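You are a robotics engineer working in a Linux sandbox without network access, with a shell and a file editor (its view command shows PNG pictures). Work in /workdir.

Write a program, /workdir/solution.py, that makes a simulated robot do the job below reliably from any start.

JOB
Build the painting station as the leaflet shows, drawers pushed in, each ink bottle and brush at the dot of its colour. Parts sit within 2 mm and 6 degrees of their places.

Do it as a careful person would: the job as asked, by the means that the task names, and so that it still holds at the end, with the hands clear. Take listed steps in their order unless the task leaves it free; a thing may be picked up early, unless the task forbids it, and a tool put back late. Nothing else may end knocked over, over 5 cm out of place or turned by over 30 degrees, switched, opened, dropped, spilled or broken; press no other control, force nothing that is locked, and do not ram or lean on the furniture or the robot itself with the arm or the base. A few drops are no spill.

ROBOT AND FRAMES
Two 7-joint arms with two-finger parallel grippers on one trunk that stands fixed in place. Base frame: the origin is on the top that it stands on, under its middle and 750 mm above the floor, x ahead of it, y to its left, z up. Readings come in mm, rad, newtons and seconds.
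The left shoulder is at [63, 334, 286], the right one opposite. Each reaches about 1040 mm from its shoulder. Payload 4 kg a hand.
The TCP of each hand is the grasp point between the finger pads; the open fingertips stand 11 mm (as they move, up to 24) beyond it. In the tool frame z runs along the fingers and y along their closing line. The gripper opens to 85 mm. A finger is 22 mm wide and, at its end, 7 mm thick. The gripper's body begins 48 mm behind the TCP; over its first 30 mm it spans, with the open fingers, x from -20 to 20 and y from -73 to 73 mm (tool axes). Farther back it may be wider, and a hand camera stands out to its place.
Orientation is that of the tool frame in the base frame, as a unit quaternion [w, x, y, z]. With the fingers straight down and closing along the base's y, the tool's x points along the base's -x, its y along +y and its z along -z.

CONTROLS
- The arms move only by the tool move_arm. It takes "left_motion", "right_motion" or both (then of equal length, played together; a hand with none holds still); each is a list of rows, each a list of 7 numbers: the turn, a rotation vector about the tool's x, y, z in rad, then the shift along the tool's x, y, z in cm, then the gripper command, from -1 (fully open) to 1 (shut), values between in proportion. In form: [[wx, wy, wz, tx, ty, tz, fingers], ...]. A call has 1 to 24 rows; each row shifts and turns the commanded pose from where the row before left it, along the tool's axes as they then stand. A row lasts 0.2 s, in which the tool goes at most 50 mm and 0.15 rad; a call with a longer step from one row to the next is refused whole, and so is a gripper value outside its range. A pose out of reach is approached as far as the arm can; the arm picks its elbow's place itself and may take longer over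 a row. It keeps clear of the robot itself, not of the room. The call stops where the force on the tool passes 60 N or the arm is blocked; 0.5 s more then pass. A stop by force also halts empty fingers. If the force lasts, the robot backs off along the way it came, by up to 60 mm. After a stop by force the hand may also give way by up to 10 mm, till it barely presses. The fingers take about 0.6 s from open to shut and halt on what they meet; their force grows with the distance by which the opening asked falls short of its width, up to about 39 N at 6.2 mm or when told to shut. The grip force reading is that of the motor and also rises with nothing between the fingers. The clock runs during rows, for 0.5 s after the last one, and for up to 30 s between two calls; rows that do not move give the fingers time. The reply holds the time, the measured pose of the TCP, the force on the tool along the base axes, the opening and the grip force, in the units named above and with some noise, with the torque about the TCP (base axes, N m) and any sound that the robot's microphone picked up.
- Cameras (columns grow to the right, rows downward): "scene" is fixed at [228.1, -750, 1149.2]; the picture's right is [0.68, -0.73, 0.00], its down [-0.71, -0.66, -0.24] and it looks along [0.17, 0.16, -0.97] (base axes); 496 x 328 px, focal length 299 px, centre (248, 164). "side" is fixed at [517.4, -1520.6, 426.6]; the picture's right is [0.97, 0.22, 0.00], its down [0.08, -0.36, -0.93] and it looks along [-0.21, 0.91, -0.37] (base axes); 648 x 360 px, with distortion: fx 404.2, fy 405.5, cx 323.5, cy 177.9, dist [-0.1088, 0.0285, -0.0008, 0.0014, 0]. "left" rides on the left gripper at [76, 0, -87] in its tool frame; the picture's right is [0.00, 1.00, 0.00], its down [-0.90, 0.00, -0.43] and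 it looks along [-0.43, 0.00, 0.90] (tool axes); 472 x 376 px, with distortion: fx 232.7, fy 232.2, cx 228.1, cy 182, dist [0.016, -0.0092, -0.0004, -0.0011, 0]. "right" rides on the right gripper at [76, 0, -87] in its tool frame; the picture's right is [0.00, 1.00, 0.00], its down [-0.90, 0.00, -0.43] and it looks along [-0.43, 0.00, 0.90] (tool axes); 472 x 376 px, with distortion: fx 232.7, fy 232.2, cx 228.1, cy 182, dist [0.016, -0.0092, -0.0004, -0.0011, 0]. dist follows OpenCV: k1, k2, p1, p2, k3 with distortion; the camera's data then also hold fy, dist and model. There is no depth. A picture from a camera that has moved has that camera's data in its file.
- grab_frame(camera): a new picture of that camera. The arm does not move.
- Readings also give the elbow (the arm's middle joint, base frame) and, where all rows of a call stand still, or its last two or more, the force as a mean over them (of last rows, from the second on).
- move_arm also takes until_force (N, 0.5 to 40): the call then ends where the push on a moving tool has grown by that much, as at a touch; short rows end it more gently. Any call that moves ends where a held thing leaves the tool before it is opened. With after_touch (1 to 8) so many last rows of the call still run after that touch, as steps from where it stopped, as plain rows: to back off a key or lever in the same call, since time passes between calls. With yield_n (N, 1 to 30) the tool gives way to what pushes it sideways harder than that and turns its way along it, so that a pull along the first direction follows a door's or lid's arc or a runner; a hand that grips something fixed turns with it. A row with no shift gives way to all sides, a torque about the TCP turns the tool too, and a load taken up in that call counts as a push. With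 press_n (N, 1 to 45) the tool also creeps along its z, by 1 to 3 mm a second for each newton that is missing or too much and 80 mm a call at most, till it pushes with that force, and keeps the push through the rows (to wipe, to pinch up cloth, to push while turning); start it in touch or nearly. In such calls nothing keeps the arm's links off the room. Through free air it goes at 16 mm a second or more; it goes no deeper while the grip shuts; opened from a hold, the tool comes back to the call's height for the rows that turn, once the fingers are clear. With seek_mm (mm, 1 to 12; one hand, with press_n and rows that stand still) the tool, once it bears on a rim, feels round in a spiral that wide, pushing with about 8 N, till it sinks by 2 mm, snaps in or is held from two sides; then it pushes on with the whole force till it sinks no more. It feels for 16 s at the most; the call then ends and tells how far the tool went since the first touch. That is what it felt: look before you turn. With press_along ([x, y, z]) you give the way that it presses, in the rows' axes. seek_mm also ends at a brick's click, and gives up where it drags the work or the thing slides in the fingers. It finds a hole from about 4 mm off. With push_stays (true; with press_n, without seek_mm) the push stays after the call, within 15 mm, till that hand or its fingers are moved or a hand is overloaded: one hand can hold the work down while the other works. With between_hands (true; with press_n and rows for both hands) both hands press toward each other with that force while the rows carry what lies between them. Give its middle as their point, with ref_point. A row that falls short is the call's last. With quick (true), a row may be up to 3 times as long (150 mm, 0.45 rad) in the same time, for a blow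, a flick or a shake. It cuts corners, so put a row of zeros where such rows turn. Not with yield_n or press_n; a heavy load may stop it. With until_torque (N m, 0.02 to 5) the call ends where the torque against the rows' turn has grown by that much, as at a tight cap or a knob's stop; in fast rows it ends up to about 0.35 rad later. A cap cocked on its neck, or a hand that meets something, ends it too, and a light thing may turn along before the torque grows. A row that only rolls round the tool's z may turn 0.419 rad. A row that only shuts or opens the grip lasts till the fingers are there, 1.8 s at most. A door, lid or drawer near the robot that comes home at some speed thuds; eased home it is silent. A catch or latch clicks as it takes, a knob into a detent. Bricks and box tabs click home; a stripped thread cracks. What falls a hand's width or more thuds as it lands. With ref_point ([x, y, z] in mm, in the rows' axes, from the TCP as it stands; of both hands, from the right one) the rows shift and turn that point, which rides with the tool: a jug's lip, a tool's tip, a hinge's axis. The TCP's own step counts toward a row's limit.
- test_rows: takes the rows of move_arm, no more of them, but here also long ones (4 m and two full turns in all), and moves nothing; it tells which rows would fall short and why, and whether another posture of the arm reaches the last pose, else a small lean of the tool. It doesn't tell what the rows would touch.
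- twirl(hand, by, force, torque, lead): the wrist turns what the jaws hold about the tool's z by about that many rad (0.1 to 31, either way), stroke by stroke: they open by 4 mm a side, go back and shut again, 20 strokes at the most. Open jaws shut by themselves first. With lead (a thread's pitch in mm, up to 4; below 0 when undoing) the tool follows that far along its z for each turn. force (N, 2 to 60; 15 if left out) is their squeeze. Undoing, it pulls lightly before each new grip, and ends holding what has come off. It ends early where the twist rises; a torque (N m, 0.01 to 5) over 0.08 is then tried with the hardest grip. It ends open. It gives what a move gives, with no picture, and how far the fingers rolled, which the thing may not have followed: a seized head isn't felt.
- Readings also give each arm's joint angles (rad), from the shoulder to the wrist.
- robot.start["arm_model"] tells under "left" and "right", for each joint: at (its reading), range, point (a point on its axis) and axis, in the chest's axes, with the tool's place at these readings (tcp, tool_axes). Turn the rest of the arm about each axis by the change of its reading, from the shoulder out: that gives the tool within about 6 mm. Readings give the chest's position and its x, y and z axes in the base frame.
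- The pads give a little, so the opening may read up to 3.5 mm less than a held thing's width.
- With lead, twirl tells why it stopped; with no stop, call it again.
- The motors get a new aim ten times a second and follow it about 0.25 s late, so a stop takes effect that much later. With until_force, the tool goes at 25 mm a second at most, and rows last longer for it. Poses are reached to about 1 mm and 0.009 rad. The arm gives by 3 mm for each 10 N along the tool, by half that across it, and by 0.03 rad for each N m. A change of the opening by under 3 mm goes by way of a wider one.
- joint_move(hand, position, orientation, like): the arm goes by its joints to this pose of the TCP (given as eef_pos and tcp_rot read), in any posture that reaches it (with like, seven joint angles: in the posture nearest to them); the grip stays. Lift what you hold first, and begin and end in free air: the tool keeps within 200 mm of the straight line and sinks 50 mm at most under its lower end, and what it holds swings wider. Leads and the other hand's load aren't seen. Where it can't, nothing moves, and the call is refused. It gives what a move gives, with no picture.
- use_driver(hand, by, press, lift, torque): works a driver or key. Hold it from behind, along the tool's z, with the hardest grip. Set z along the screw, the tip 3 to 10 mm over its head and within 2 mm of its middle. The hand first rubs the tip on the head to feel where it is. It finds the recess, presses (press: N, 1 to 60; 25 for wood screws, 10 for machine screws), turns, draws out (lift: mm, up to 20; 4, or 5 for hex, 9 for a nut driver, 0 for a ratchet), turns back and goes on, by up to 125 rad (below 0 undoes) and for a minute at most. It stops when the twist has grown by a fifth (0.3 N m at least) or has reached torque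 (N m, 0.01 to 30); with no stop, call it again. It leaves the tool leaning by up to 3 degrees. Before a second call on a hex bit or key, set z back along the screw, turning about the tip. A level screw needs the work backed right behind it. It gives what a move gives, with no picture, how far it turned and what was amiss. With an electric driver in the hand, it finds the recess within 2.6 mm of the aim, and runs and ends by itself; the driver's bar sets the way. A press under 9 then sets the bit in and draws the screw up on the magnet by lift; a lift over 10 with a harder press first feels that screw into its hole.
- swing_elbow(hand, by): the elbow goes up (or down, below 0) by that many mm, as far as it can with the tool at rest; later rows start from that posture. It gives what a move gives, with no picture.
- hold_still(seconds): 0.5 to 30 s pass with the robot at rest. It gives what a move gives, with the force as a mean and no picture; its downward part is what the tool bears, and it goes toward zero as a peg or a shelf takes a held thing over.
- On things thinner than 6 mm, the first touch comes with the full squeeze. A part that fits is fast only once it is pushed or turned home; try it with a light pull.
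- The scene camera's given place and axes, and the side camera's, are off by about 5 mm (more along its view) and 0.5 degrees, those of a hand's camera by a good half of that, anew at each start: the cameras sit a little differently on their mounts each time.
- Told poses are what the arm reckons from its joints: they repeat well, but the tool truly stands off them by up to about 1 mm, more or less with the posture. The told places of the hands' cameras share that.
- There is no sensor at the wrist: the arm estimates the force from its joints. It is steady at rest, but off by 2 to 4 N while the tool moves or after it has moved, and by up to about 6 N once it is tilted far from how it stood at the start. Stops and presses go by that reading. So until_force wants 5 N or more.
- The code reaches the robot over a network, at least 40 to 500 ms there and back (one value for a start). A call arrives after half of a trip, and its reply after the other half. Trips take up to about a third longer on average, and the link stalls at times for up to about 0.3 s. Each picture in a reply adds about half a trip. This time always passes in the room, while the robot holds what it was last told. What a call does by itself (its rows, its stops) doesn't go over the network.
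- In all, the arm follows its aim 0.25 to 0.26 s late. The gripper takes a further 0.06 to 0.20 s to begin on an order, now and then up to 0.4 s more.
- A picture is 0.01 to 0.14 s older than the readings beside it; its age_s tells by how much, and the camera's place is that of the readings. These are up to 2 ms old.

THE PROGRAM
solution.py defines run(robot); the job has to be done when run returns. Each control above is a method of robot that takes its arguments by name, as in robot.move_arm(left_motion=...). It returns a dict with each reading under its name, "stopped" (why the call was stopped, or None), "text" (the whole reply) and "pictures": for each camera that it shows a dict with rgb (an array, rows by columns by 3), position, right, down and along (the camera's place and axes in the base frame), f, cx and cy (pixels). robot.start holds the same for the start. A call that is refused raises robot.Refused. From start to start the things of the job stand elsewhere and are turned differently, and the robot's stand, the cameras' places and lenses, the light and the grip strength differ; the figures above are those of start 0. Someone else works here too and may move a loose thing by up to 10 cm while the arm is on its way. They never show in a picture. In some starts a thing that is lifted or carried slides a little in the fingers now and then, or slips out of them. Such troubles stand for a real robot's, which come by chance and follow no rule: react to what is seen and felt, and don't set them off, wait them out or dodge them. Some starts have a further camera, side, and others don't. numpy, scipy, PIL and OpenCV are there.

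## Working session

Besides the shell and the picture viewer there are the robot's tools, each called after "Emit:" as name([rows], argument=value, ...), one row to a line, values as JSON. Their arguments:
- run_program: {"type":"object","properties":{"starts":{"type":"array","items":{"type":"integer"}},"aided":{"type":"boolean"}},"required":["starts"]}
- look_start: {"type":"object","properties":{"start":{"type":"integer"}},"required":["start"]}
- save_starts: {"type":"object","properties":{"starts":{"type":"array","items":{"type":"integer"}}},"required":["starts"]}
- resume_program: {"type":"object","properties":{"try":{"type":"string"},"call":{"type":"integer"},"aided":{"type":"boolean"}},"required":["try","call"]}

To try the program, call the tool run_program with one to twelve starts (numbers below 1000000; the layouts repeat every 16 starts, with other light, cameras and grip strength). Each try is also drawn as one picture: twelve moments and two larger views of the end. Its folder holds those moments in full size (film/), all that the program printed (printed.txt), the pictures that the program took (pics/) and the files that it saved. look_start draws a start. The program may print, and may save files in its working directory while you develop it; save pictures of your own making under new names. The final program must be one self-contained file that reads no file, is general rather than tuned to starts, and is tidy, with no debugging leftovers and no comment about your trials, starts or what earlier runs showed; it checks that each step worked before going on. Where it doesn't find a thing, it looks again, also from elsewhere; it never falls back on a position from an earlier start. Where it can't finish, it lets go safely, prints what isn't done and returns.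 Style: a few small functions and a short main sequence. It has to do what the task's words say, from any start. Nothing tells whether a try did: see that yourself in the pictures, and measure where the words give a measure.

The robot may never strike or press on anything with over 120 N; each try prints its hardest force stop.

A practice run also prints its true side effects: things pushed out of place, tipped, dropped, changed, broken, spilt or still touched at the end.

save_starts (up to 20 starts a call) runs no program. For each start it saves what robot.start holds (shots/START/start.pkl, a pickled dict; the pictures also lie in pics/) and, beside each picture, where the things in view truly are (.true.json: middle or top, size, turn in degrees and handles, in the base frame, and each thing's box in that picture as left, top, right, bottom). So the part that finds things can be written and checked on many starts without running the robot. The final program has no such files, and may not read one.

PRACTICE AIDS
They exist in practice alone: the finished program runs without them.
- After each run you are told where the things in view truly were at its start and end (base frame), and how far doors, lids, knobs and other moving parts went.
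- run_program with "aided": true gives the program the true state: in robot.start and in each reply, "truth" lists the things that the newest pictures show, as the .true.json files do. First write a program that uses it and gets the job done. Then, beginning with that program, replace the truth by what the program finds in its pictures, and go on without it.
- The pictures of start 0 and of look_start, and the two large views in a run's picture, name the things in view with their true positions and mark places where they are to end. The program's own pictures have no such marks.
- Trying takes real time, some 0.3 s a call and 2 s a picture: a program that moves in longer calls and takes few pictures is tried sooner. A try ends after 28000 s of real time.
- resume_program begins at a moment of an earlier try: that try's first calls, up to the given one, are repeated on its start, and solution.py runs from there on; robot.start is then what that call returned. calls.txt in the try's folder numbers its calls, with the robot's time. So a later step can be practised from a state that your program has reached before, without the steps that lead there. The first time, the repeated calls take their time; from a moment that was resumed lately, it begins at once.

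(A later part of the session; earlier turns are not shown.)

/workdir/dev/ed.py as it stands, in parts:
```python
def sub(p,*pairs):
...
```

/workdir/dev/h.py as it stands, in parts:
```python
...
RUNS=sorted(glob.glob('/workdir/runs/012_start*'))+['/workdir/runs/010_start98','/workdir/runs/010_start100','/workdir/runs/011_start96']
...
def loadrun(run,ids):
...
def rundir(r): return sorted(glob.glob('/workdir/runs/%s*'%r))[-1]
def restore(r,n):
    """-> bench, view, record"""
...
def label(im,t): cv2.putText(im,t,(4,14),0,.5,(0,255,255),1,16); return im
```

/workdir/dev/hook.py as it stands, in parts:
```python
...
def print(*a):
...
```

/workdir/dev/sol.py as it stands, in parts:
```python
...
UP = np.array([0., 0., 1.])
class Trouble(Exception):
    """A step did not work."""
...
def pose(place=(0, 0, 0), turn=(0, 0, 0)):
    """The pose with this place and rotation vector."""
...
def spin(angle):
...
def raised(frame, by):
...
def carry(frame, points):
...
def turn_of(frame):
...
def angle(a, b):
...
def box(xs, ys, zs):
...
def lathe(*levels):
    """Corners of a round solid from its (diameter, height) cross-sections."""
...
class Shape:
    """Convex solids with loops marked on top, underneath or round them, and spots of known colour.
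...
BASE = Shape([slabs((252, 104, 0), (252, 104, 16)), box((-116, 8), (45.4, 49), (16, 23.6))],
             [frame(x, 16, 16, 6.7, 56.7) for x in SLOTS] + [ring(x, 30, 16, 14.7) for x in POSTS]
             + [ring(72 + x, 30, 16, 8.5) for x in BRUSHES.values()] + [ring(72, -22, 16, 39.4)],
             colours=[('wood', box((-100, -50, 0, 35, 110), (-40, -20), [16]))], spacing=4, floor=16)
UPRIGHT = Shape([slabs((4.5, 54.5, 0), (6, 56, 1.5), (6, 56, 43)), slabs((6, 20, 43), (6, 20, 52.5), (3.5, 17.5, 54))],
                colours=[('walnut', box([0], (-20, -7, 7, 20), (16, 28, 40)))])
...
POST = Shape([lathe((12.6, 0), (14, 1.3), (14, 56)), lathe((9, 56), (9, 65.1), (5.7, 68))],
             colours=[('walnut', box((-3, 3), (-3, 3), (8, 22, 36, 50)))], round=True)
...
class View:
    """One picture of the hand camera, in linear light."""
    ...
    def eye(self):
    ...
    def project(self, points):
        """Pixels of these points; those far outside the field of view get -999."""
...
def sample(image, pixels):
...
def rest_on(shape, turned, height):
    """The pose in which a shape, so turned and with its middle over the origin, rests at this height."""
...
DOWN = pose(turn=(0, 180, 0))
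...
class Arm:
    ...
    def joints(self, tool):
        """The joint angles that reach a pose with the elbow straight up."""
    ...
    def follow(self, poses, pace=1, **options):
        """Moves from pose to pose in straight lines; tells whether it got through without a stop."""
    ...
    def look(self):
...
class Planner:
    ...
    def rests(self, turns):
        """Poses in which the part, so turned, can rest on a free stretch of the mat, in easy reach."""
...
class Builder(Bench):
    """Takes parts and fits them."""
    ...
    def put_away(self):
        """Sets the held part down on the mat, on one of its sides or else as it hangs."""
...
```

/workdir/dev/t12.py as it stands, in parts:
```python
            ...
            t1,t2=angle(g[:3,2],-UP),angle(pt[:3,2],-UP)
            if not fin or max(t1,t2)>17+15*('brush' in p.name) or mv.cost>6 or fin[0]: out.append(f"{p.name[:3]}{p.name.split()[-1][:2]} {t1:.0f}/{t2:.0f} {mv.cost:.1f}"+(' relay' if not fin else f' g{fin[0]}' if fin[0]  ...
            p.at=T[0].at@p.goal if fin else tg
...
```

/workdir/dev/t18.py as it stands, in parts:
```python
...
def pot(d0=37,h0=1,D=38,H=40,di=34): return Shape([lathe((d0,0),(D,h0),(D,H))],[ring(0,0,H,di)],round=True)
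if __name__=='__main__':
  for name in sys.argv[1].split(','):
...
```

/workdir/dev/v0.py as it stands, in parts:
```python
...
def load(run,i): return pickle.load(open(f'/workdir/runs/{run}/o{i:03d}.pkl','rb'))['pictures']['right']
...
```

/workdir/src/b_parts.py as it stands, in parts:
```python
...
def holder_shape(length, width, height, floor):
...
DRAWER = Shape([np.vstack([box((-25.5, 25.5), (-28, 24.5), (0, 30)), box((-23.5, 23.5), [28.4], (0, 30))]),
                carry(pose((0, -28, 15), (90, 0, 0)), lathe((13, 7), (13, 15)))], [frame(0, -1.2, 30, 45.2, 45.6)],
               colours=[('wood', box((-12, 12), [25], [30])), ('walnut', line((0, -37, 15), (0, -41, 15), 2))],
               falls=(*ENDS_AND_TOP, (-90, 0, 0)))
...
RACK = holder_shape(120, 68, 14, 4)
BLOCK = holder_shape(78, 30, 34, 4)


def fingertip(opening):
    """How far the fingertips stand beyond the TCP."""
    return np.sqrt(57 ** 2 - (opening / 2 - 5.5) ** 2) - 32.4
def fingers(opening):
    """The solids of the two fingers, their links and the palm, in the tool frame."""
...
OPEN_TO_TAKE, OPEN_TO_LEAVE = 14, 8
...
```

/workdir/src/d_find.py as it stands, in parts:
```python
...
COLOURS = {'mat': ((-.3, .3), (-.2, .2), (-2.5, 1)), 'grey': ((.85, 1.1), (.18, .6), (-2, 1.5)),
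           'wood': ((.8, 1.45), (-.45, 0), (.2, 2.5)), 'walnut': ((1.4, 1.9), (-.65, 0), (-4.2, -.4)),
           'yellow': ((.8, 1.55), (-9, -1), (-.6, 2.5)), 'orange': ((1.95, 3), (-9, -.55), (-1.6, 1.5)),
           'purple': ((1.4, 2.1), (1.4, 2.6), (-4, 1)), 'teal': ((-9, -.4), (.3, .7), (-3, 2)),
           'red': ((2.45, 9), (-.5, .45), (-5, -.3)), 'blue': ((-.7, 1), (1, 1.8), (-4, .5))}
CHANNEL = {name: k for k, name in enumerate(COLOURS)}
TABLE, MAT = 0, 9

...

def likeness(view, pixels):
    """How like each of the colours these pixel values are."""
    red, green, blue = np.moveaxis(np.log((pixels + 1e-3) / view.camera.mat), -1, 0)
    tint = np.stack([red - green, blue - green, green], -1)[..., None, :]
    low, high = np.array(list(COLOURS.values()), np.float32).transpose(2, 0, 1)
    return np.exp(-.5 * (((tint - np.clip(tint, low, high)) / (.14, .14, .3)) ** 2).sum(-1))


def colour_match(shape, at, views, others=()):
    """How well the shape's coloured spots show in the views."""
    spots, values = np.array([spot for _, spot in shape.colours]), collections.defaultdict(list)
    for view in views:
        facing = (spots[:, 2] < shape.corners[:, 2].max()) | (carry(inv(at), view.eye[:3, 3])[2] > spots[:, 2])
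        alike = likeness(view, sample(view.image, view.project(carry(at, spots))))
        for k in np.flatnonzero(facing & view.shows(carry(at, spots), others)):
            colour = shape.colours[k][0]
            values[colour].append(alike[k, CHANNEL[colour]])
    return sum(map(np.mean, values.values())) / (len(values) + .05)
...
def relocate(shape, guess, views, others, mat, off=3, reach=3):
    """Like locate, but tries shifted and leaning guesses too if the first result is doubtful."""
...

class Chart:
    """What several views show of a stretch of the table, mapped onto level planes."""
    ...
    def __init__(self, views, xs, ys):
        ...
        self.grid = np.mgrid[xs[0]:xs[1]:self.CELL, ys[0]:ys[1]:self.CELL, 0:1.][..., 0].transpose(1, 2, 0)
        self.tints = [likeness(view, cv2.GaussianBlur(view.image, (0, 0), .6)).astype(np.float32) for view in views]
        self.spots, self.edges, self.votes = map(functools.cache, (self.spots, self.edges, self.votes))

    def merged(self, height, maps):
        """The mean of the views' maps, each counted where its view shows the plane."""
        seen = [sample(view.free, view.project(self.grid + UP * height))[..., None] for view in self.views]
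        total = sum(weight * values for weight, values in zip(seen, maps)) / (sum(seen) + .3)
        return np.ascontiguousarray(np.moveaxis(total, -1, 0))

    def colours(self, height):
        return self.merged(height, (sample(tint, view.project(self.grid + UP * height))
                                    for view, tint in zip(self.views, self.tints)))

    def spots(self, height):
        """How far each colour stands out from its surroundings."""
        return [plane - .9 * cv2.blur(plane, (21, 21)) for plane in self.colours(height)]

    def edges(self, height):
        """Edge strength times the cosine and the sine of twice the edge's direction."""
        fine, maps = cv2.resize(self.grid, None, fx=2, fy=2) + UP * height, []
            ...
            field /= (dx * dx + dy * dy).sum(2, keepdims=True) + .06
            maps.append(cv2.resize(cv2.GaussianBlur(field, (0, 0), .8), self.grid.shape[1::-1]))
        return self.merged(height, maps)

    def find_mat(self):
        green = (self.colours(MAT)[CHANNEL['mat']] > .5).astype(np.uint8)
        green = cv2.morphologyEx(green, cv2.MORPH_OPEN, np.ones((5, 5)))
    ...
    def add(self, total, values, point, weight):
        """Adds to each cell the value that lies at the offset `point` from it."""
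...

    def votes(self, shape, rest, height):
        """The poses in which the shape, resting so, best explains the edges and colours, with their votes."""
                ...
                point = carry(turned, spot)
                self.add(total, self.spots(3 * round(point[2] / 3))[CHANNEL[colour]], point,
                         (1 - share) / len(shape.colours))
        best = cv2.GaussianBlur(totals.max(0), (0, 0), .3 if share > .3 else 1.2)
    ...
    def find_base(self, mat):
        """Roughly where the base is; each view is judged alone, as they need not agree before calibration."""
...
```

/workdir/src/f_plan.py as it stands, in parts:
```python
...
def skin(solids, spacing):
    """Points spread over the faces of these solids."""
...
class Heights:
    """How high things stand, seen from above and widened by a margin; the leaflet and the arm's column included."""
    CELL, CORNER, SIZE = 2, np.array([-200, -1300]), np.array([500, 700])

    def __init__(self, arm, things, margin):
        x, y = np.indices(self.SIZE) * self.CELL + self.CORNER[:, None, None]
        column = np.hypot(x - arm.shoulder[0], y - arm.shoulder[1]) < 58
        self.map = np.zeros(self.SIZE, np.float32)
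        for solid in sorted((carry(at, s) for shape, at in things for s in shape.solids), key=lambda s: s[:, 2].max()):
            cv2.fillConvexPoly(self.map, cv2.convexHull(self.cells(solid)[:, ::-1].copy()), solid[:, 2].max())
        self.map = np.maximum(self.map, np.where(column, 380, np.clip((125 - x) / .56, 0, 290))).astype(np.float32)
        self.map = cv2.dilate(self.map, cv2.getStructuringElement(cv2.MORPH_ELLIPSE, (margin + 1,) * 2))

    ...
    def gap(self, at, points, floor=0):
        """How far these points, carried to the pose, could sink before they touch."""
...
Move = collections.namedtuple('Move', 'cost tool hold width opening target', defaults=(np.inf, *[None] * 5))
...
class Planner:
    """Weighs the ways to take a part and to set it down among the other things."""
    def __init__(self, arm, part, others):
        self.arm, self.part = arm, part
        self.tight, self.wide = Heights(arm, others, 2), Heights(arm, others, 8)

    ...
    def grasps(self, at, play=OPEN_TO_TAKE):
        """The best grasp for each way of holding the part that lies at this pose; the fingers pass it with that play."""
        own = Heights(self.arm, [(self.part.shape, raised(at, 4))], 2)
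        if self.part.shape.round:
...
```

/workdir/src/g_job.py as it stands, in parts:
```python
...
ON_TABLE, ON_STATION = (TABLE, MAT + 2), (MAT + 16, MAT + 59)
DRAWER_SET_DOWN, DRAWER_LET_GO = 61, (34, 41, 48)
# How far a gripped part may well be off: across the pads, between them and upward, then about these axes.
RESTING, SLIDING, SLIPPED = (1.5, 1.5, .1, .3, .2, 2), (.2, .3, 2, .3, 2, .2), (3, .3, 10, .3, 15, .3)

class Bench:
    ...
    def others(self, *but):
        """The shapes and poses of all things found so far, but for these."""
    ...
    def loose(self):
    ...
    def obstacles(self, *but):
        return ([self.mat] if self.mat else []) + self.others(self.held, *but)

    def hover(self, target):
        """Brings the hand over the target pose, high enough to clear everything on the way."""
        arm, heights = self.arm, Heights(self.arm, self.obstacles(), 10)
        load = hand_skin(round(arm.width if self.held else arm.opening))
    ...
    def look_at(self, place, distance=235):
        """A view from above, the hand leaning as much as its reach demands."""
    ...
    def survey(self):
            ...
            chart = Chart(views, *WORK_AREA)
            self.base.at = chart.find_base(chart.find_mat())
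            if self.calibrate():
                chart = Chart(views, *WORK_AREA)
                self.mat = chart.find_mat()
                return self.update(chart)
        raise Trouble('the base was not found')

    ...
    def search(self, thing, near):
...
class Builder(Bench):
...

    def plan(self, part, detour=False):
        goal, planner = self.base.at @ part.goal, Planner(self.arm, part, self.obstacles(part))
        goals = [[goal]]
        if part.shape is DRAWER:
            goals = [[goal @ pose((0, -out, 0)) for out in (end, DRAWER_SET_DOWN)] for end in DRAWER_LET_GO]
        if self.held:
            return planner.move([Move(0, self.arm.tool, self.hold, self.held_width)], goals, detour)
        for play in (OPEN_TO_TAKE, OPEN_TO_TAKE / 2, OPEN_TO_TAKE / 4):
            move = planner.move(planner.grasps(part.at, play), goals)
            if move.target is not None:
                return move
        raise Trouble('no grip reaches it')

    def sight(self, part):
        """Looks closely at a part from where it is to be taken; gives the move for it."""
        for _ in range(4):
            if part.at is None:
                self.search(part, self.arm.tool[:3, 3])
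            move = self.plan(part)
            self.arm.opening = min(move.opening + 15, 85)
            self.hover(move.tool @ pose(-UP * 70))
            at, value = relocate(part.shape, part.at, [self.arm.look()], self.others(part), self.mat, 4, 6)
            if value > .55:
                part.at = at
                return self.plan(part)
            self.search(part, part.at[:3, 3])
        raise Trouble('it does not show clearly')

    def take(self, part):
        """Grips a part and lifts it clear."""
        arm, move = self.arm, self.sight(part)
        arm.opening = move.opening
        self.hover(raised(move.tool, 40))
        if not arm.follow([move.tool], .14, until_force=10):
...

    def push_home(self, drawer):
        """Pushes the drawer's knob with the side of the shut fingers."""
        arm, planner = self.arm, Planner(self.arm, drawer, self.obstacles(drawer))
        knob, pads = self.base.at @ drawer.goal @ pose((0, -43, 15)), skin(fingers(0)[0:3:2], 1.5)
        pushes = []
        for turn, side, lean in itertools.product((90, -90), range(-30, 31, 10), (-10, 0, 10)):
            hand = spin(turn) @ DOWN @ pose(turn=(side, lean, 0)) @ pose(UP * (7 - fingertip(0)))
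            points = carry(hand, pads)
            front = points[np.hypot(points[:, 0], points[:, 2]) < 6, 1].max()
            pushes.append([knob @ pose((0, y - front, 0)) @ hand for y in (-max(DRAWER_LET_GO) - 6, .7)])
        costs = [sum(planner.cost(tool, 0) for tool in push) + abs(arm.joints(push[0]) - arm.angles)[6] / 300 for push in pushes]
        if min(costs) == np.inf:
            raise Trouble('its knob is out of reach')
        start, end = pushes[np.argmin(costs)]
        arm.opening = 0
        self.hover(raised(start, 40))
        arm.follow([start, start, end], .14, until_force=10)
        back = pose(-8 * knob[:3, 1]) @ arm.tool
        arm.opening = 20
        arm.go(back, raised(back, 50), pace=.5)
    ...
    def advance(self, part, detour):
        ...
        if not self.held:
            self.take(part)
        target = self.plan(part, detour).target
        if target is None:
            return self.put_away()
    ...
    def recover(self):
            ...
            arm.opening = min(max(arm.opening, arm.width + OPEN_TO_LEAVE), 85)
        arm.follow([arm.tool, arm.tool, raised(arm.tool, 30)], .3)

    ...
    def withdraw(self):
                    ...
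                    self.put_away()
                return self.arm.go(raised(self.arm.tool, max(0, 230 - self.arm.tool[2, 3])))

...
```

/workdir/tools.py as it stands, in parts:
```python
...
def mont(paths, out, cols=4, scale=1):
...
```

View /workdir/runs/017_start23/film.png

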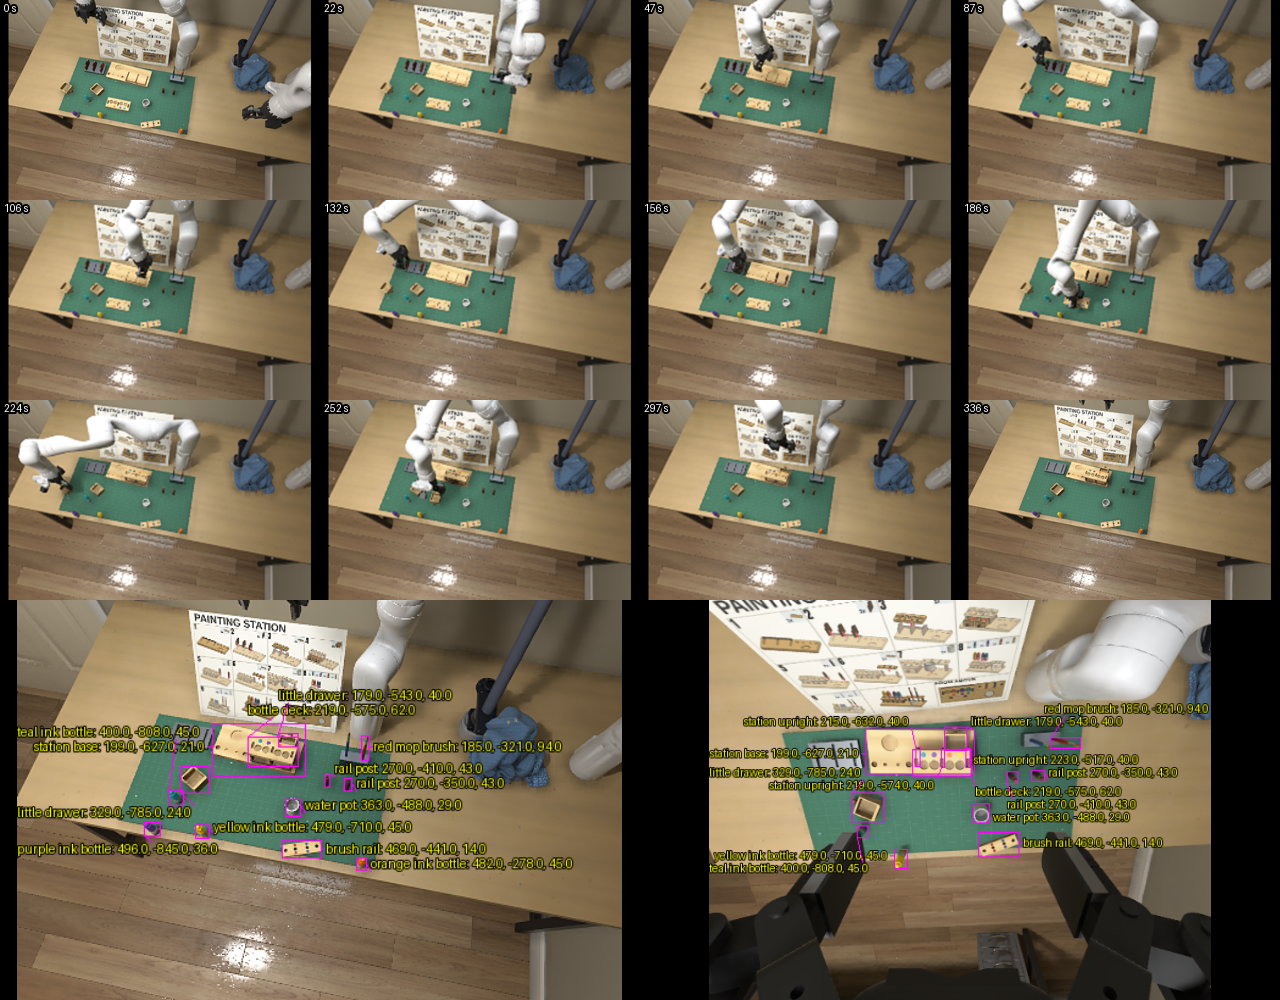

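View /workdir/runs/017_start31/film.png

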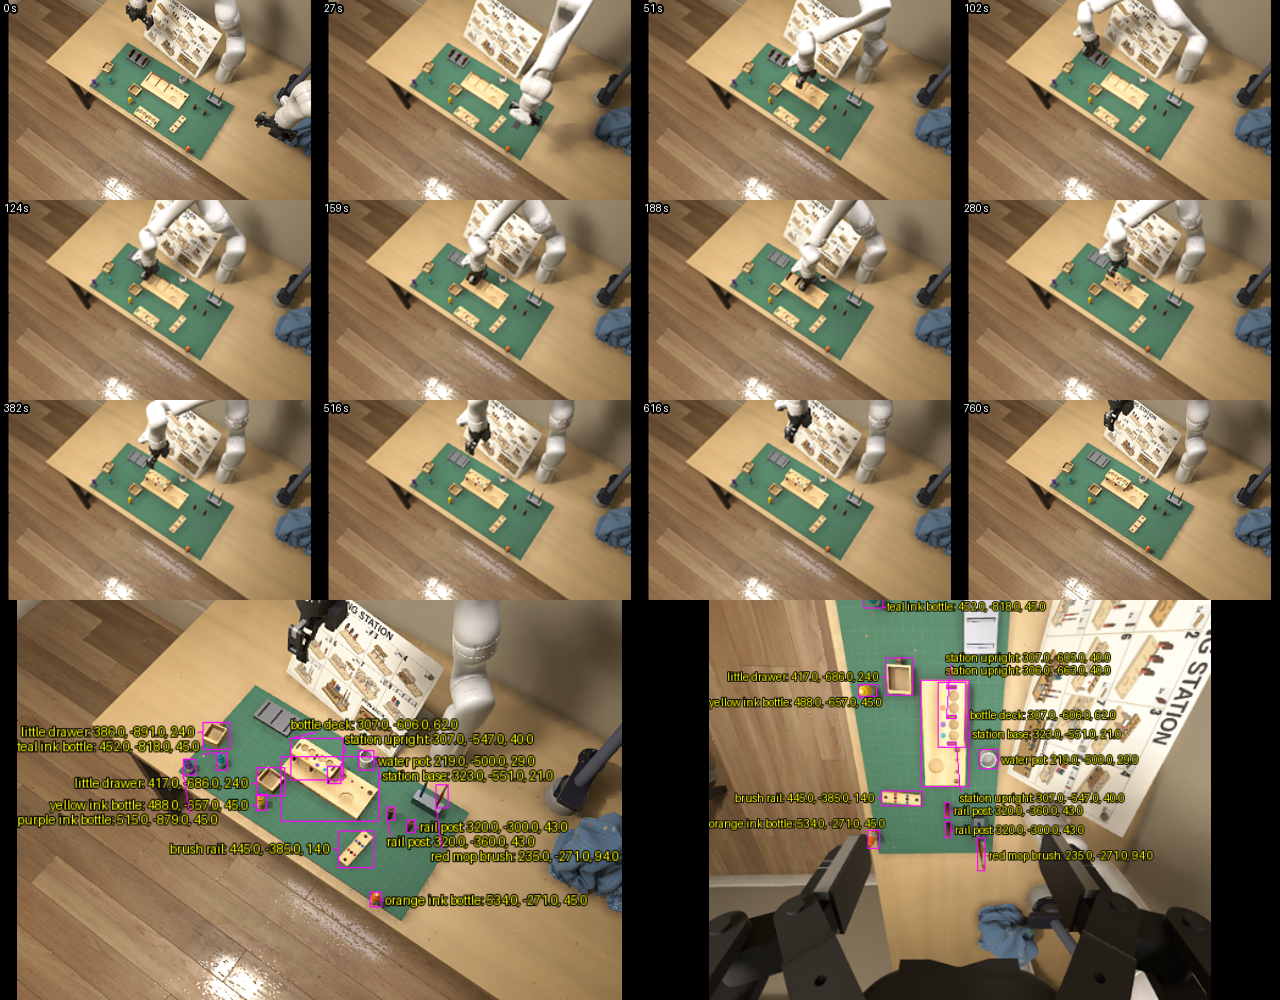

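```bash
cd /workdir/dev; cat > t22.py <<'E'
from h import *
ims={}
def ortho(views,z=0):
    g=np.mgrid[-60:600:2,-1050:-130:2,0:1.][...,0].transpose(1,2,0)+UP*z
    tot=0;w=0
    for v in views:
        px=v.project(g); s=sample(v.free,px)[...,None]*np.exp(-norm(g[...,:2]-v.eye[:2,3],axis=2)/25)[...,None]*1e6
        tot=tot+s*sample(v.image,px); w=w+s
    im=((tot/(w+1e-9)).clip(0,1)**(1/2.6)*255).astype(np.uint8)[...,::-1].copy()
    for x in (50,100,150): im[(x+60)//2,::6]=(255,0,0)
    return im
for run in RUNS:
    k=int(run.split('start')[1])%16
    try: cam,views=loadrun(run,range(8))
    except Exception as e: print(run,e); continue
    ims[k]=label(ortho(views),str(k))
b,v,d=restore('017_start31',12); views=[]
for n in range(8):
    r=pickle.load(open(f'{rundir("017_start31")}/v{n:03d}.pkl','rb')); views.append(View(b.arm.camera,r['picture'],r['state']['width']))
ims[15]=label(ortho(views),'15')
print(sorted(ims))
mont([ims[k] for k in sorted(ims)],'/workdir/v/a.png',4)
for k in range(15):
    W=pickle.load(open(f'world{k}.pkl','rb')); m=W['mat']; c=carry(m[1],box((-m[0][0],m[0][0]),(-m[0][1],m[0][1]),[0])); print(k,c[:,0].min().round(),c[:,0].max().round(),c[:,1].min().round(),c[:,1].max().round(), 'base',W['at'][0][:2,3].round(),turn_of(W['at'][0]).round()[2])
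E
python t22.py
```

```text
[0, 1, 2, 3, 4, 5, 6, 7, 8, 9, 10, 11, 12, 13, 14, 15]
0 137.0 486.0 -958.0 -242.0 base [ 246. -571.] 106.0
1 137.0 485.0 -958.0 -242.0 base [ 275. -599.] 90.0
2 188.0 534.0 -958.0 -242.0 base [ 325. -601.] 90.0
3 185.0 538.0 -947.0 -225.0 base [ 326. -587.] 91.0
4 133.0 494.0 -942.0 -217.0 base [ 278. -580.] 91.0
5 143.0 492.0 -950.0 -230.0 base [ 280. -590.] 90.0
6 130.0 493.0 -993.0 -267.0 base [ 232. -647.] 66.0
7 137.0 485.0 -958.0 -242.0 base [ 200. -627.] -94.0
8 137.0 486.0 -1010.0 -290.0 base [ 255. -654.] -61.0
9 137.0 486.0 -938.0 -220.0 base [ 298. -539.] -89.0
10 188.0 536.0 -998.0 -278.0 base [ 314. -607.] -92.0
11 127.0 486.0 -960.0 -235.0 base [ 270. -598.] 89.0
12 188.0 536.0 -898.0 -184.0 base [ 291. -522.] 123.0
13 185.0 534.0 -904.0 -188.0 base [ 322. -546.] 90.0
14 181.0 544.0 -948.0 -222.0 base [ 304. -584.] 43.0
```

View /workdir/v/a.png

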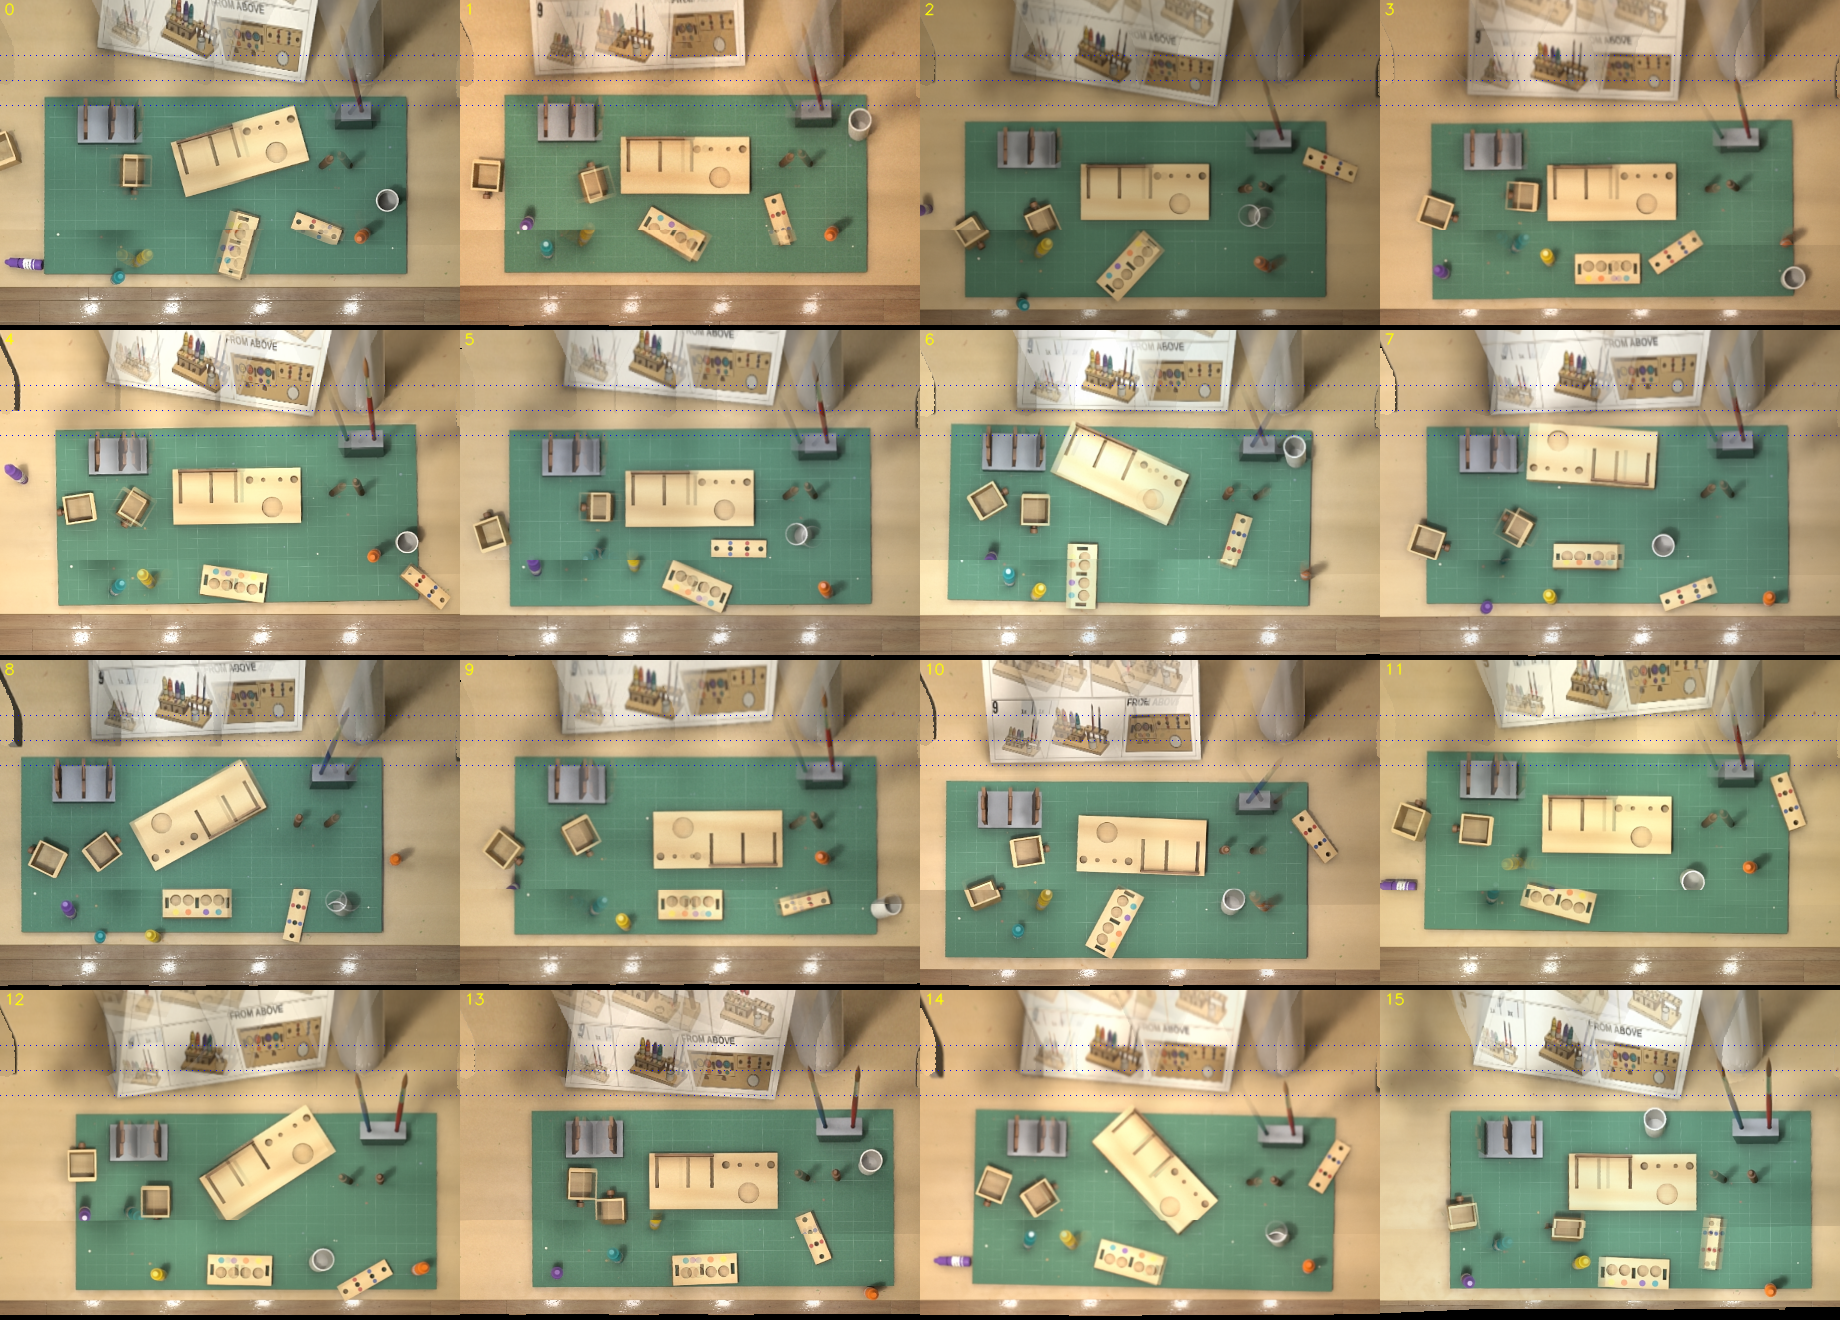

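```bash
cd /workdir; cp -r src dev/src_017; cat dev/ed.py; cd dev; cat > e1.py <<'E'
from ed import sub
sub('src/f_plan.py',
'''    """How high things stand, seen from above and widened by a margin; the leaflet and the arm's column included."""
    CELL, CORNER, SIZE = 2, np.array([-200, -1300]), np.array([500, 700])

    def __init__(self, arm, things, margin):
        x, y = np.indices(self.SIZE) * self.CELL + self.CORNER[:, None, None]
        column = np.hypot(x - arm.shoulder[0], y - arm.shoulder[1]) < 58
        self.map''',
'''    """How high things stand, seen from above and widened by a margin."""
    CELL, CORNER, SIZE = 2, np.array([-200, -1300]), np.array([500, 700])

    def __init__(self, things, margin):
        self.map''',
'''        self.map = np.maximum(self.map, np.where(column, 380, np.clip((125 - x) / .56, 0, 290))).astype(np.float32)
        self.map = cv2.dilate(self.map, cv2.getStructuringElement(cv2.MORPH_ELLIPSE, (margin + 1,) * 2))''',
'''        self.map = cv2.dilate(self.map, cv2.getStructuringElement(cv2.MORPH_ELLIPSE, (margin + 1,) * 2))''',
'Heights(arm, others, 2), Heights(arm, others, 8)','Heights(others, 2), Heights(others, 8)',
'Heights(self.arm, [(self.part','Heights([(self.part')
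sub('src/b_parts.py',
'''BLOCK = holder_shape(78, 30, 34, 4)
''','''BLOCK = holder_shape(78, 30, 34, 4)
COLUMN = Shape([lathe((116, 0), (116, 380))], spacing=100)
# The room that the leaflet's stand may take up, sloping away from the near edge of the mat.
STAND = Shape([box((-26 - .55 * z, -20 - .55 * z), (-500, 500), (0, z + 10)) for z in range(0, 290, 10)], spacing=500)
''')
sub('src/g_job.py',
'''        return ([self.mat] if self.mat else []) + self.others(self.held, *but)
''','''        fixed = [(COLUMN, pose((*self.arm.shoulder[:2], 0)))]
        if self.mat:
            corners = carry(self.mat[1], self.mat[0].corners)
            fixed += [self.mat, (STAND, pose((np.sort(corners[:, 0])[:4].mean(), corners[:, 1].mean(), 0)))]
        return fixed + self.others(self.held, *but)
''',
'Heights(self.arm, self.obstacles(), 10)','Heights(self.obstacles(), 10)',
'''            self.base.at = chart.find_base(chart.find_mat())
''','''            self.mat = chart.find_mat()
            self.base.at = chart.find_base(self.mat)
''',
'''    def plan(self, part, detour=False):
        goal, planner = self.base.at @ part.goal, Planner(self.arm, part, self.obstacles(part))
        goals = [[goal]]
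        if part.shape is DRAWER:
            goals = [[goal @ pose((0, -out, 0)) for out in (end, DRAWER_SET_DOWN)] for end in DRAWER_LET_GO]
        if self.held:
            return planner.move([Move(0, self.arm.tool, self.hold, self.held_width)], goals, detour)
        for play in (OPEN_TO_TAKE, OPEN_TO_TAKE / 2, OPEN_TO_TAKE / 4):
            move = planner.move(planner.grasps(part.at, play), goals)
            if move.target is not None:
                return move
        raise Trouble('no grip reaches it')
''','''    def goals(self, part):
        """Where the part may be let go; for a drawer also where it slides in from."""
        goal = self.base.at @ part.goal
        if part.shape is DRAWER:
            return [[goal @ pose((0, -out, 0)) for out in (end, DRAWER_SET_DOWN)] for end in DRAWER_LET_GO]
        return [[goal]]

    def plan(self, part, detour=False):
        """The part's next move; it has no target if there is none."""
        goals, planner = self.goals(part), Planner(self.arm, part, self.obstacles(part))
        if self.held:
            return planner.move([Move(0, self.arm.tool, self.hold, self.held_width)], goals, detour)
        moves = (planner.move(planner.grasps(part.at, OPEN_TO_TAKE * share), goals) for share in (1, .5, .25))
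        return next((move for move in moves if move.target is not None), Move())

    def next_to_take(self, part):
        """The part itself or else a loose one that stands where it has to go, or that hems it in."""
        places, margins = self.goals(part)[0], [6]
        if part.at is not None and self.plan(part).target is None:
            places, margins = [*places, part.at], [6, 16, 30, 50]
        for margin, other in itertools.product(margins, self.loose()):
            if other.grips and other is not part and other.at is not None:
                heights = Heights([(other.shape, other.at)], margin)
                if min(heights.gap(at, part.shape.points) for at in places) < -2:
                    return other
        return part
''',
'''        """Looks closely at a part from where it is to be taken; gives the move for it."""
        for _ in range(4):
            if part.at is None:
                self.search(part, self.arm.tool[:3, 3])
            move = self.plan(part)
            self.arm.opening = min(move.opening + 15, 85)
            self.hover(move.tool @ pose(-UP * 70))
            at, value = relocate(part.shape, part.at, [self.arm.look()], self.others(part), self.mat, 4, 6)
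            if value > .55:
                part.at = at
                return self.plan(part)
            self.search(part, part.at[:3, 3])
        raise Trouble('it does not show clearly')

    def take(self, part):
        """Grips a part and lifts it clear."""
        arm, move = self.arm, self.sight(part)
        arm.opening = move.opening
''','''        """Looks closely at a part, if possible from where it is to be taken; gives the move for it."""
        for _ in range(4):
            if part.at is None:
                self.search(part, self.arm.tool[:3, 3])
            move = self.plan(part)
            if move.target is None:
                view = self.look_at(part.at[:3, 3])
            else:
                self.arm.opening = min(move.opening + 15, 85)
                self.hover(move.tool @ pose(-UP * 70))
                view = self.arm.look()
            at, value = relocate(part.shape, part.at, [view], self.others(part), self.mat, 4, 6)
            if value > .55:
                part.at = at
                return self.plan(part)
            self.search(part, part.at[:3, 3])
        raise Trouble('it does not show clearly')

    def take(self, part):
        """Grips a part and lifts it clear."""
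        arm, move = self.arm, self.sight(part)
        if move.target is None:
            raise Trouble('no grip reaches it')
        arm.opening = move.opening
''',
'''            self.take(part)
        target = self.plan(part, detour).target
''','''            self.take(self.next_to_take(part))
        target = self.plan(part, detour).target if self.held is part else None
''',
'''        arm.follow([arm.tool, arm.tool, raised(arm.tool, 30)], .3)''',
'''        arm.follow([arm.tool, arm.tool, raised(arm.tool, np.clip(CLEAR - arm.tool[2, 3], 0, 30))], .3)''',
'max(0, 230 - self.arm.tool[2, 3])','max(0, CLEAR - self.arm.tool[2, 3])',
'''DRAWER_SET_DOWN, DRAWER_LET_GO = 61, (34, 41, 48)
''','''DRAWER_SET_DOWN, DRAWER_LET_GO = 61, (34, 41, 48)
CLEAR = 230
''',
'''    def push_home(self, drawer):
        """Pushes the drawer's knob with the side of the shut fingers."""
        arm, planner = self.arm, Planner(self.arm, drawer, self.obstacles(drawer))
        knob, pads = self.base.at @ drawer.goal @ pose((0, -43, 15)), skin(fingers(0)[0:3:2], 1.5)
        pushes = []
        for turn, side, lean in itertools.product((90, -90), range(-30, 31, 10), (-10, 0, 10)):
            hand = spin(turn) @ DOWN @ pose(turn=(side, lean, 0)) @ pose(UP * (7 - fingertip(0)))
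            points = carry(hand, pads)
            front = points[np.hypot(points[:, 0], points[:, 2]) < 6, 1].max()
            pushes.append([knob @ pose((0, y - front, 0)) @ hand for y in (-max(DRAWER_LET_GO) - 6, .7)])
        costs = [sum(planner.cost(tool, 0) for tool in push) + abs(arm.joints(push[0]) - arm.angles)[6] / 300 for push in pushes]
        if min(costs) == np.inf:
            raise Trouble('its knob is out of reach')
        start, end = pushes[np.argmin(costs)]
        arm.opening = 0
        self.hover(raised(start, 40))
        arm.follow([start, start, end], .14, until_force=10)
        back = pose(-8 * knob[:3, 1]) @ arm.tool
''','''    def push_home(self, drawer):
        """Pushes the drawer's knob with the side of the shut fingers."""
        arm, goal = self.arm, self.base.at @ drawer.goal
        out = max(-(inv(goal) @ drawer.at)[1, 3], 10)
        start, end = Planner(arm, drawer, self.obstacles(drawer)).push(goal @ pose((0, -43, 15)), out + 8)
        arm.opening = 0
        self.hover(raised(start, 40))
        arm.follow([start, start, end], .14, until_force=10)
        back = pose(-8 * goal[:3, 1]) @ arm.tool
''')
open('/workdir/src/f_plan.py','r+').close()
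s=open('/workdir/src/f_plan.py').read().rstrip('\n')+'''

    def push(self, knob, way):
        """The tool's first and last pose as the side of the shut fingers pushes a knob that far along its y, to this pose."""
        pads, pushes = skin(fingers(0)[0:3:2], 1.5), []
        for turn, side, lean in itertools.product((90, -90, 0, 180), range(-30, 31, 10), range(-20, 21, 10)):
            hand = spin(turn) @ DOWN @ pose(turn=(side, lean, 0)) @ pose(UP * (7 - fingertip(0)))
            points = carry(hand, pads)
            front = points[np.hypot(points[:, 0], points[:, 2]) < 6, 1].max()
            tools = [knob @ pose((0, y - front, 0)) @ hand for y in (-way, .7)]
            detour = abs(self.arm.joints(tools[0])[6] - self.arm.angles[6]) / 300
            pushes.append((sum(self.cost(tool, 0) for tool in tools) + detour + 2 * (turn % 180 == 0), tools))
        cost, tools = min(pushes, key=lambda pair: pair[0])
        if cost == np.inf:
            raise Trouble('its knob is out of reach')
        return tools


'''
open('/workdir/src/f_plan.py','w').write(s)
sub('src/d_find.py',
'''def likeness(view, pixels):
    """How like each of the colours these pixel values are."""
    red, green, blue = np.moveaxis(np.log((pixels + 1e-3) / view.camera.mat), -1, 0)
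    tint = np.stack([red - green, blue - green, green], -1)[..., None, :]
    low, high = np.array(list(COLOURS.values()), np.float32).transpose(2, 0, 1)
    return np.exp(-.5 * (((tint - np.clip(tint, low, high)) / (.14, .14, .3)) ** 2).sum(-1))
''','''def likeness(view, pixels, colour):
    """From 0 to 1, how like the colour these pixel values are."""
    red, green, blue = np.moveaxis(np.log((pixels + 1e-3) / view.camera.mat), -1, 0)
    tints = zip((red - green, blue - green, green), COLOURS[colour], (.14, .14, .3))
    return np.exp(-.5 * sum(((tint - tint.clip(*span)) / scale) ** 2 for tint, span, scale in tints))
''',
'''CHANNEL = {name: k for k, name in enumerate(COLOURS)}
''','',
'''        alike = likeness(view, sample(view.image, view.project(carry(at, spots))))
''','''        pixels = sample(view.image, view.project(carry(at, spots)))
''',
'values[colour].append(alike[k, CHANNEL[colour]])','values[colour].append(likeness(view, pixels[k], colour))',
'''        self.tints = [likeness(view, cv2.GaussianBlur(view.image, (0, 0), .6)).astype(np.float32) for view in views]
        self.spots, self.edges, self.votes = map(functools.cache, (self.spots, self.edges, self.votes))

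    def merged(self, height, maps):
        """The mean of the views' maps, each counted where its view shows the plane."""
        seen = [sample(view.free, view.project(self.grid + UP * height))[..., None] for view in self.views]
        total = sum(weight * values for weight, values in zip(seen, maps)) / (sum(seen) + .3)
        return np.ascontiguousarray(np.moveaxis(total, -1, 0))

    def colours(self, height):
        return self.merged(height, (sample(tint, view.project(self.grid + UP * height))
                                    for view, tint in zip(self.views, self.tints)))

    def spots(self, height):
        """How far each colour stands out from its surroundings."""
        return [plane - .9 * cv2.blur(plane, (21, 21)) for plane in self.colours(height)]

    def edges(self, height):
''','''        self.known = {}

    @remembered
    def tints(self, colour):
        """For each view, from 0 to 255, how like the colour its pixels are."""
        return [np.uint8(255.4 * likeness(view, cv2.GaussianBlur(view.image, (0, 0), .6), colour)) for view in self.views]

    def coloured(self, height, colour):
        pixels = [view.project(self.grid + UP * height) for view in self.views]
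        return self.merged(pixels, map(sample, self.tints(colour), pixels)) / 255

    def merged(self, pixels, maps):
        """The mean of the views' maps, each counted where its view shows the plane."""
        seen = [sample(view.free, there) for view, there in zip(self.views, pixels)]
        return sum(weight * values for weight, values in zip(seen, maps)) / (sum(seen) + .3)

    @remembered
    def spots(self, height, colour):
        """How far the colour stands out from its surroundings."""
        plane = self.coloured(height, colour)
        return plane - .9 * cv2.blur(plane, (21, 21))

    @remembered
    def edges(self, height):
''',
'''            maps.append(cv2.resize(cv2.GaussianBlur(field, (0, 0), .8), self.grid.shape[1::-1]))
        return self.merged(height, maps)
''','''            maps.append(cv2.resize(cv2.GaussianBlur(field, (0, 0), .8), self.grid.shape[1::-1]).transpose(2, 0, 1))
        return np.ascontiguousarray(self.merged([view.project(self.grid + UP * height) for view in self.views], maps))
''',
"(self.colours(MAT)[CHANNEL['mat']] > .5)","(self.coloured(MAT, 'mat') > .5)",
'''    def votes(self, shape''','''    @remembered
    def votes(self, shape''',
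'''                self.add(total, self.spots(3 * round(point[2] / 3))[CHANNEL[colour]], point,
                         (1 - share) / len(shape.colours))''',
'''                self.add(total, self.spots(3 * round(point[2] / 3), colour), point, (1 - share) / len(shape.colours))''',
'''class Chart:''','''def remembered(method):
    """Makes a chart work out each result of this method only once."""
    def recall(chart, *key):
        if (method, key) not in chart.known:
            chart.known[method, key] = method(chart, *key)
        return chart.known[method, key]
    return recall


class Chart:''')
E
cd /workdir && PYTHONPATH=dev python dev/e1.py && cd dev && python t21.py 017_start23 && python t19.py 017_start23 017_start31
```

```text
def sub(p,*pairs):
    p=p if p.startswith('/') else '/workdir/'+p
    s=open(p).read()
    for a,b in zip(pairs[::2],pairs[1::2]):
        assert a in s,(p,a); s=s.replace(a,b)
    open(p,'w').write(s)
start (85, 86)
views (120, 120)
chart (121, 121)
base (147, 188) 2.616553783416748
chart (147, 188)
upd (219, 233) 27.554173707962036
plan (220, 233) 27.8564453125
017_start23 | 26s | blue brush s0.95 e49.3 tilt 0/0
017_start31 | 25s | blue brush s0.92 e49.1 tilt 0/0
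```

```bash
cd /workdir/dev; cat > t23.py <<'E'
# t23.py layouts... | rand seed0 seed1 : dry run of the planning
from h import *
import h
def world(k):
    b=Builder(h._R)
    if k==15:
        b,v,d=restore('017_start31',12); return b
    W=pickle.load(open(f'world{k}.pkl','rb')); m=W['mat']; b.mat=(holder_shape(m[0][0]*2,m[0][1]*2,9,9),m[1])
    for t,at in zip([b.base,b.things[1],b.things[2]]+b.parts,W['at']): t.at=at
    return b
def apart(t,at,b,m):
    H=Heights([o for o in b.others(t)],m); return H.gap(at,t.shape.points)>-2
def shuffle(b,rng):
    """shift the base and the loose things like the layouts do"""
    c=carry(b.mat[1],b.mat[0].corners); x0,x1,y0,y1=c[:,0].min(),c[:,0].max(),c[:,1].min(),c[:,1].max()
    movers=[p for p in b.parts if p.shape is not UPRIGHT and p.shape is not POST and 'brush' not in p.name]
    old={p:p.at for p in movers}
    for p in movers: p.at=None
    for _ in range(200):
        at=pose((x0+138+rng.uniform(-78,30),(y0+y1)/2+rng.uniform(-50,50),9))@spin(rng.choice([90,-90])+rng.uniform(-48,48))
        if apart(b.base,at,b,10) and carry(at,BASE.corners)[:,0].min()>x0-8: b.base.at=at; break
    for p in movers:
        for k in range(500):
            o=old[p]; r=rng.uniform(0,90+k); a=rng.uniform(0,360); xy=o[:2,3]+r*np.array([np.cos(a),np.sin(a)])
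            if not(x0+10<xy[0]<x1+5 and y0-60<xy[1]<y1+40): continue
            z=9 if y0<xy[1]<y1 else 0
            at=pose((*xy,0))@spin(rng.uniform(0,360))@rest_on(p.shape,p.shape.rests[int(p.shape.round and abs(o[2,2])<.5)],z)
            if apart(p,at,b,8): p.at=at; break
def dry(b):
    out=[]; a=b.arm
    for p in b.parts:
        for n in range(7):
            q=b.next_to_take(p); mv=b.plan(q)
            if mv.target is None: out.append(f'{p.name} FAIL({q.name})'); break
            a.tool=mv.tool; a.angles=a.joints(mv.tool); b.held,b.hold,b.held_width=q,mv.hold,mv.width
            if q is not p:
                def sd(at): q.at=at; b.held=None
                b.set_down=sd; b.put_away(); out.append(f'aside {q.name} for {p.name}'); continue
            m2=b.plan(p); tg=m2.target; b.held=None; pt=tg@inv(mv.hold); a.tool=pt; a.angles=a.joints(pt)
            fin=[i for i,x in enumerate(b.goals(p)) if np.allclose(tg[:3,3],x[0][:3,3])]
            t1,t2=angle(mv.tool[:3,2],-UP),angle(pt[:3,2],-UP); p.at=tg
            if not fin or max(t1,t2)>17+15*('brush' in p.name) or mv.cost>6 or fin[0]: out.append(f"{p.name[:3]}{p.name.split()[-1][:2]} {t1:.0f}/{t2:.0f} {mv.cost:.0f}"+(' R' if not fin else f' g{fin[0]}' if fin[0] else ''))
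            if fin:
                if p.shape is DRAWER:
                    g=b.base.at@p.goal
                    try:
                        s,e=Planner(a,p,b.obstacles(p)).push(g@pose((0,-43,15)),DRAWER_LET_GO[fin[0]]+8); t=angle(s[:3,2],-UP); y=abs(s[:3,1]@g[:3,1])
                        if t>5 or y>.5: out.append('push %.0f'%t+' Y'*(y>.5))
                    except Trouble: out.append('push FAIL')
                break
        else: out.append(p.name+' LOOP')
        p.fitted=True; p.at=b.base.at@p.goal
    return '; '.join(out)
if __name__=='__main__':
  if sys.argv[1]=='rand':
    for s in range(int(sys.argv[2]),int(sys.argv[3])):
        t0=time.time(); b=world(s%16); shuffle(b,np.random.default_rng(s)); base=b.base.at; r=dry(b)
        print(s,round(time.time()-t0),base[:2,3].round(),turn_of(base).round()[2],r if len(sys.argv)>4 else '; '.join(x for x in r.split('; ') if any(w in x for w in ('FAIL','LOOP','aside',' Y',' g'))),'R%d'%r.count(' R'),flush=True)
  else:
    for k in map(int,sys.argv[1:]):
        t0=time.time(); r=dry(world(k)); print(k,round(time.time()-t0),r,flush=True)
E
(python t23.py 15 7 0 1 2 3 4 5 > o1.txt 2>&1 &) ; python t23.py 6 8 9 10 11 12 13 14 > o2.txt 2>&1; sleep 45; cat o1.txt o2.txt
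```

```text
15 44 aside drawer for drawer
Traceback (most recent call last):
  File "/workdir/dev/t23.py", line 61, in <module>
    t0=time.time(); r=dry(world(k)); print(k,round(time.time()-t0),r,flush=True)
                      ~~~^^^^^^^^^^
  File "/workdir/dev/t23.py", line 48, in dry
    if t>5 or y>.5: out.append('push %.0f'%t+' Y'*(y>.5))
                                             ~~~~^^~~~~~
TypeError: can't multiply sequence by non-int of type 'numpy.bool'
6 12 dradr 0/0 2 g1; watpo 30/30 4
8 10 dradr 0/0 2 g1
Traceback (most recent call last):
  File "/workdir/dev/t23.py", line 61, in <module>
    t0=time.time(); r=dry(world(k)); print(k,round(time.time()-t0),r,flush=True)
                      ~~~^^^^^^^^^^
  File "/workdir/dev/t23.py", line 48, in dry
    if t>5 or y>.5: out.append('push %.0f'%t+' Y'*(y>.5))
                                             ~~~~^^~~~~~
TypeError: can't multiply sequence by non-int of type 'numpy.bool'
```

```bash
cd /workdir/dev; sed -i "s/' Y'\*(y>.5)/' Y'*int(y>.5)/" t23.py; python t23.py 7 0 1 2 3 4 5 > o1.txt 2>&1 & python t23.py 9 10 11 12 13 14 > o2.txt 2>&1; wait; cat o1.txt o2.txt
```

```text
7 20 dradr 1/0 7 R; push 10; dradr 8/8 6 g2; push FAIL
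0 92 dradr 8/8 6 R; dradr 0/0 2 g1; purbo 21/15 14 R; purbo 45/45 8
1 10 
2 10 dradr 8/8 2 g1
3 11 
4 11 
5 18 dradr 7/15 6 R
9 21 push 20; dradr 8/8 6 R; push 10
10 18 dradr 1/0 5 R; push 10; purbo 30/30 4
11 103 dradr 3/8 5 R; raira 15/15 5 R; purbo 15/15 12 R; purbo 45/45 8
12 19 dradr 0/0 6 R; dradr 0/0 2 g1
13 23 aside yellow bottle for drawer; dradr 0/0 5 R
14 90 dradr 0/0 3 g1; dradr 0/0 6 R; dradr 0/0 2 g1; purbo 30/30 14 R; purbo 45/45 8
```

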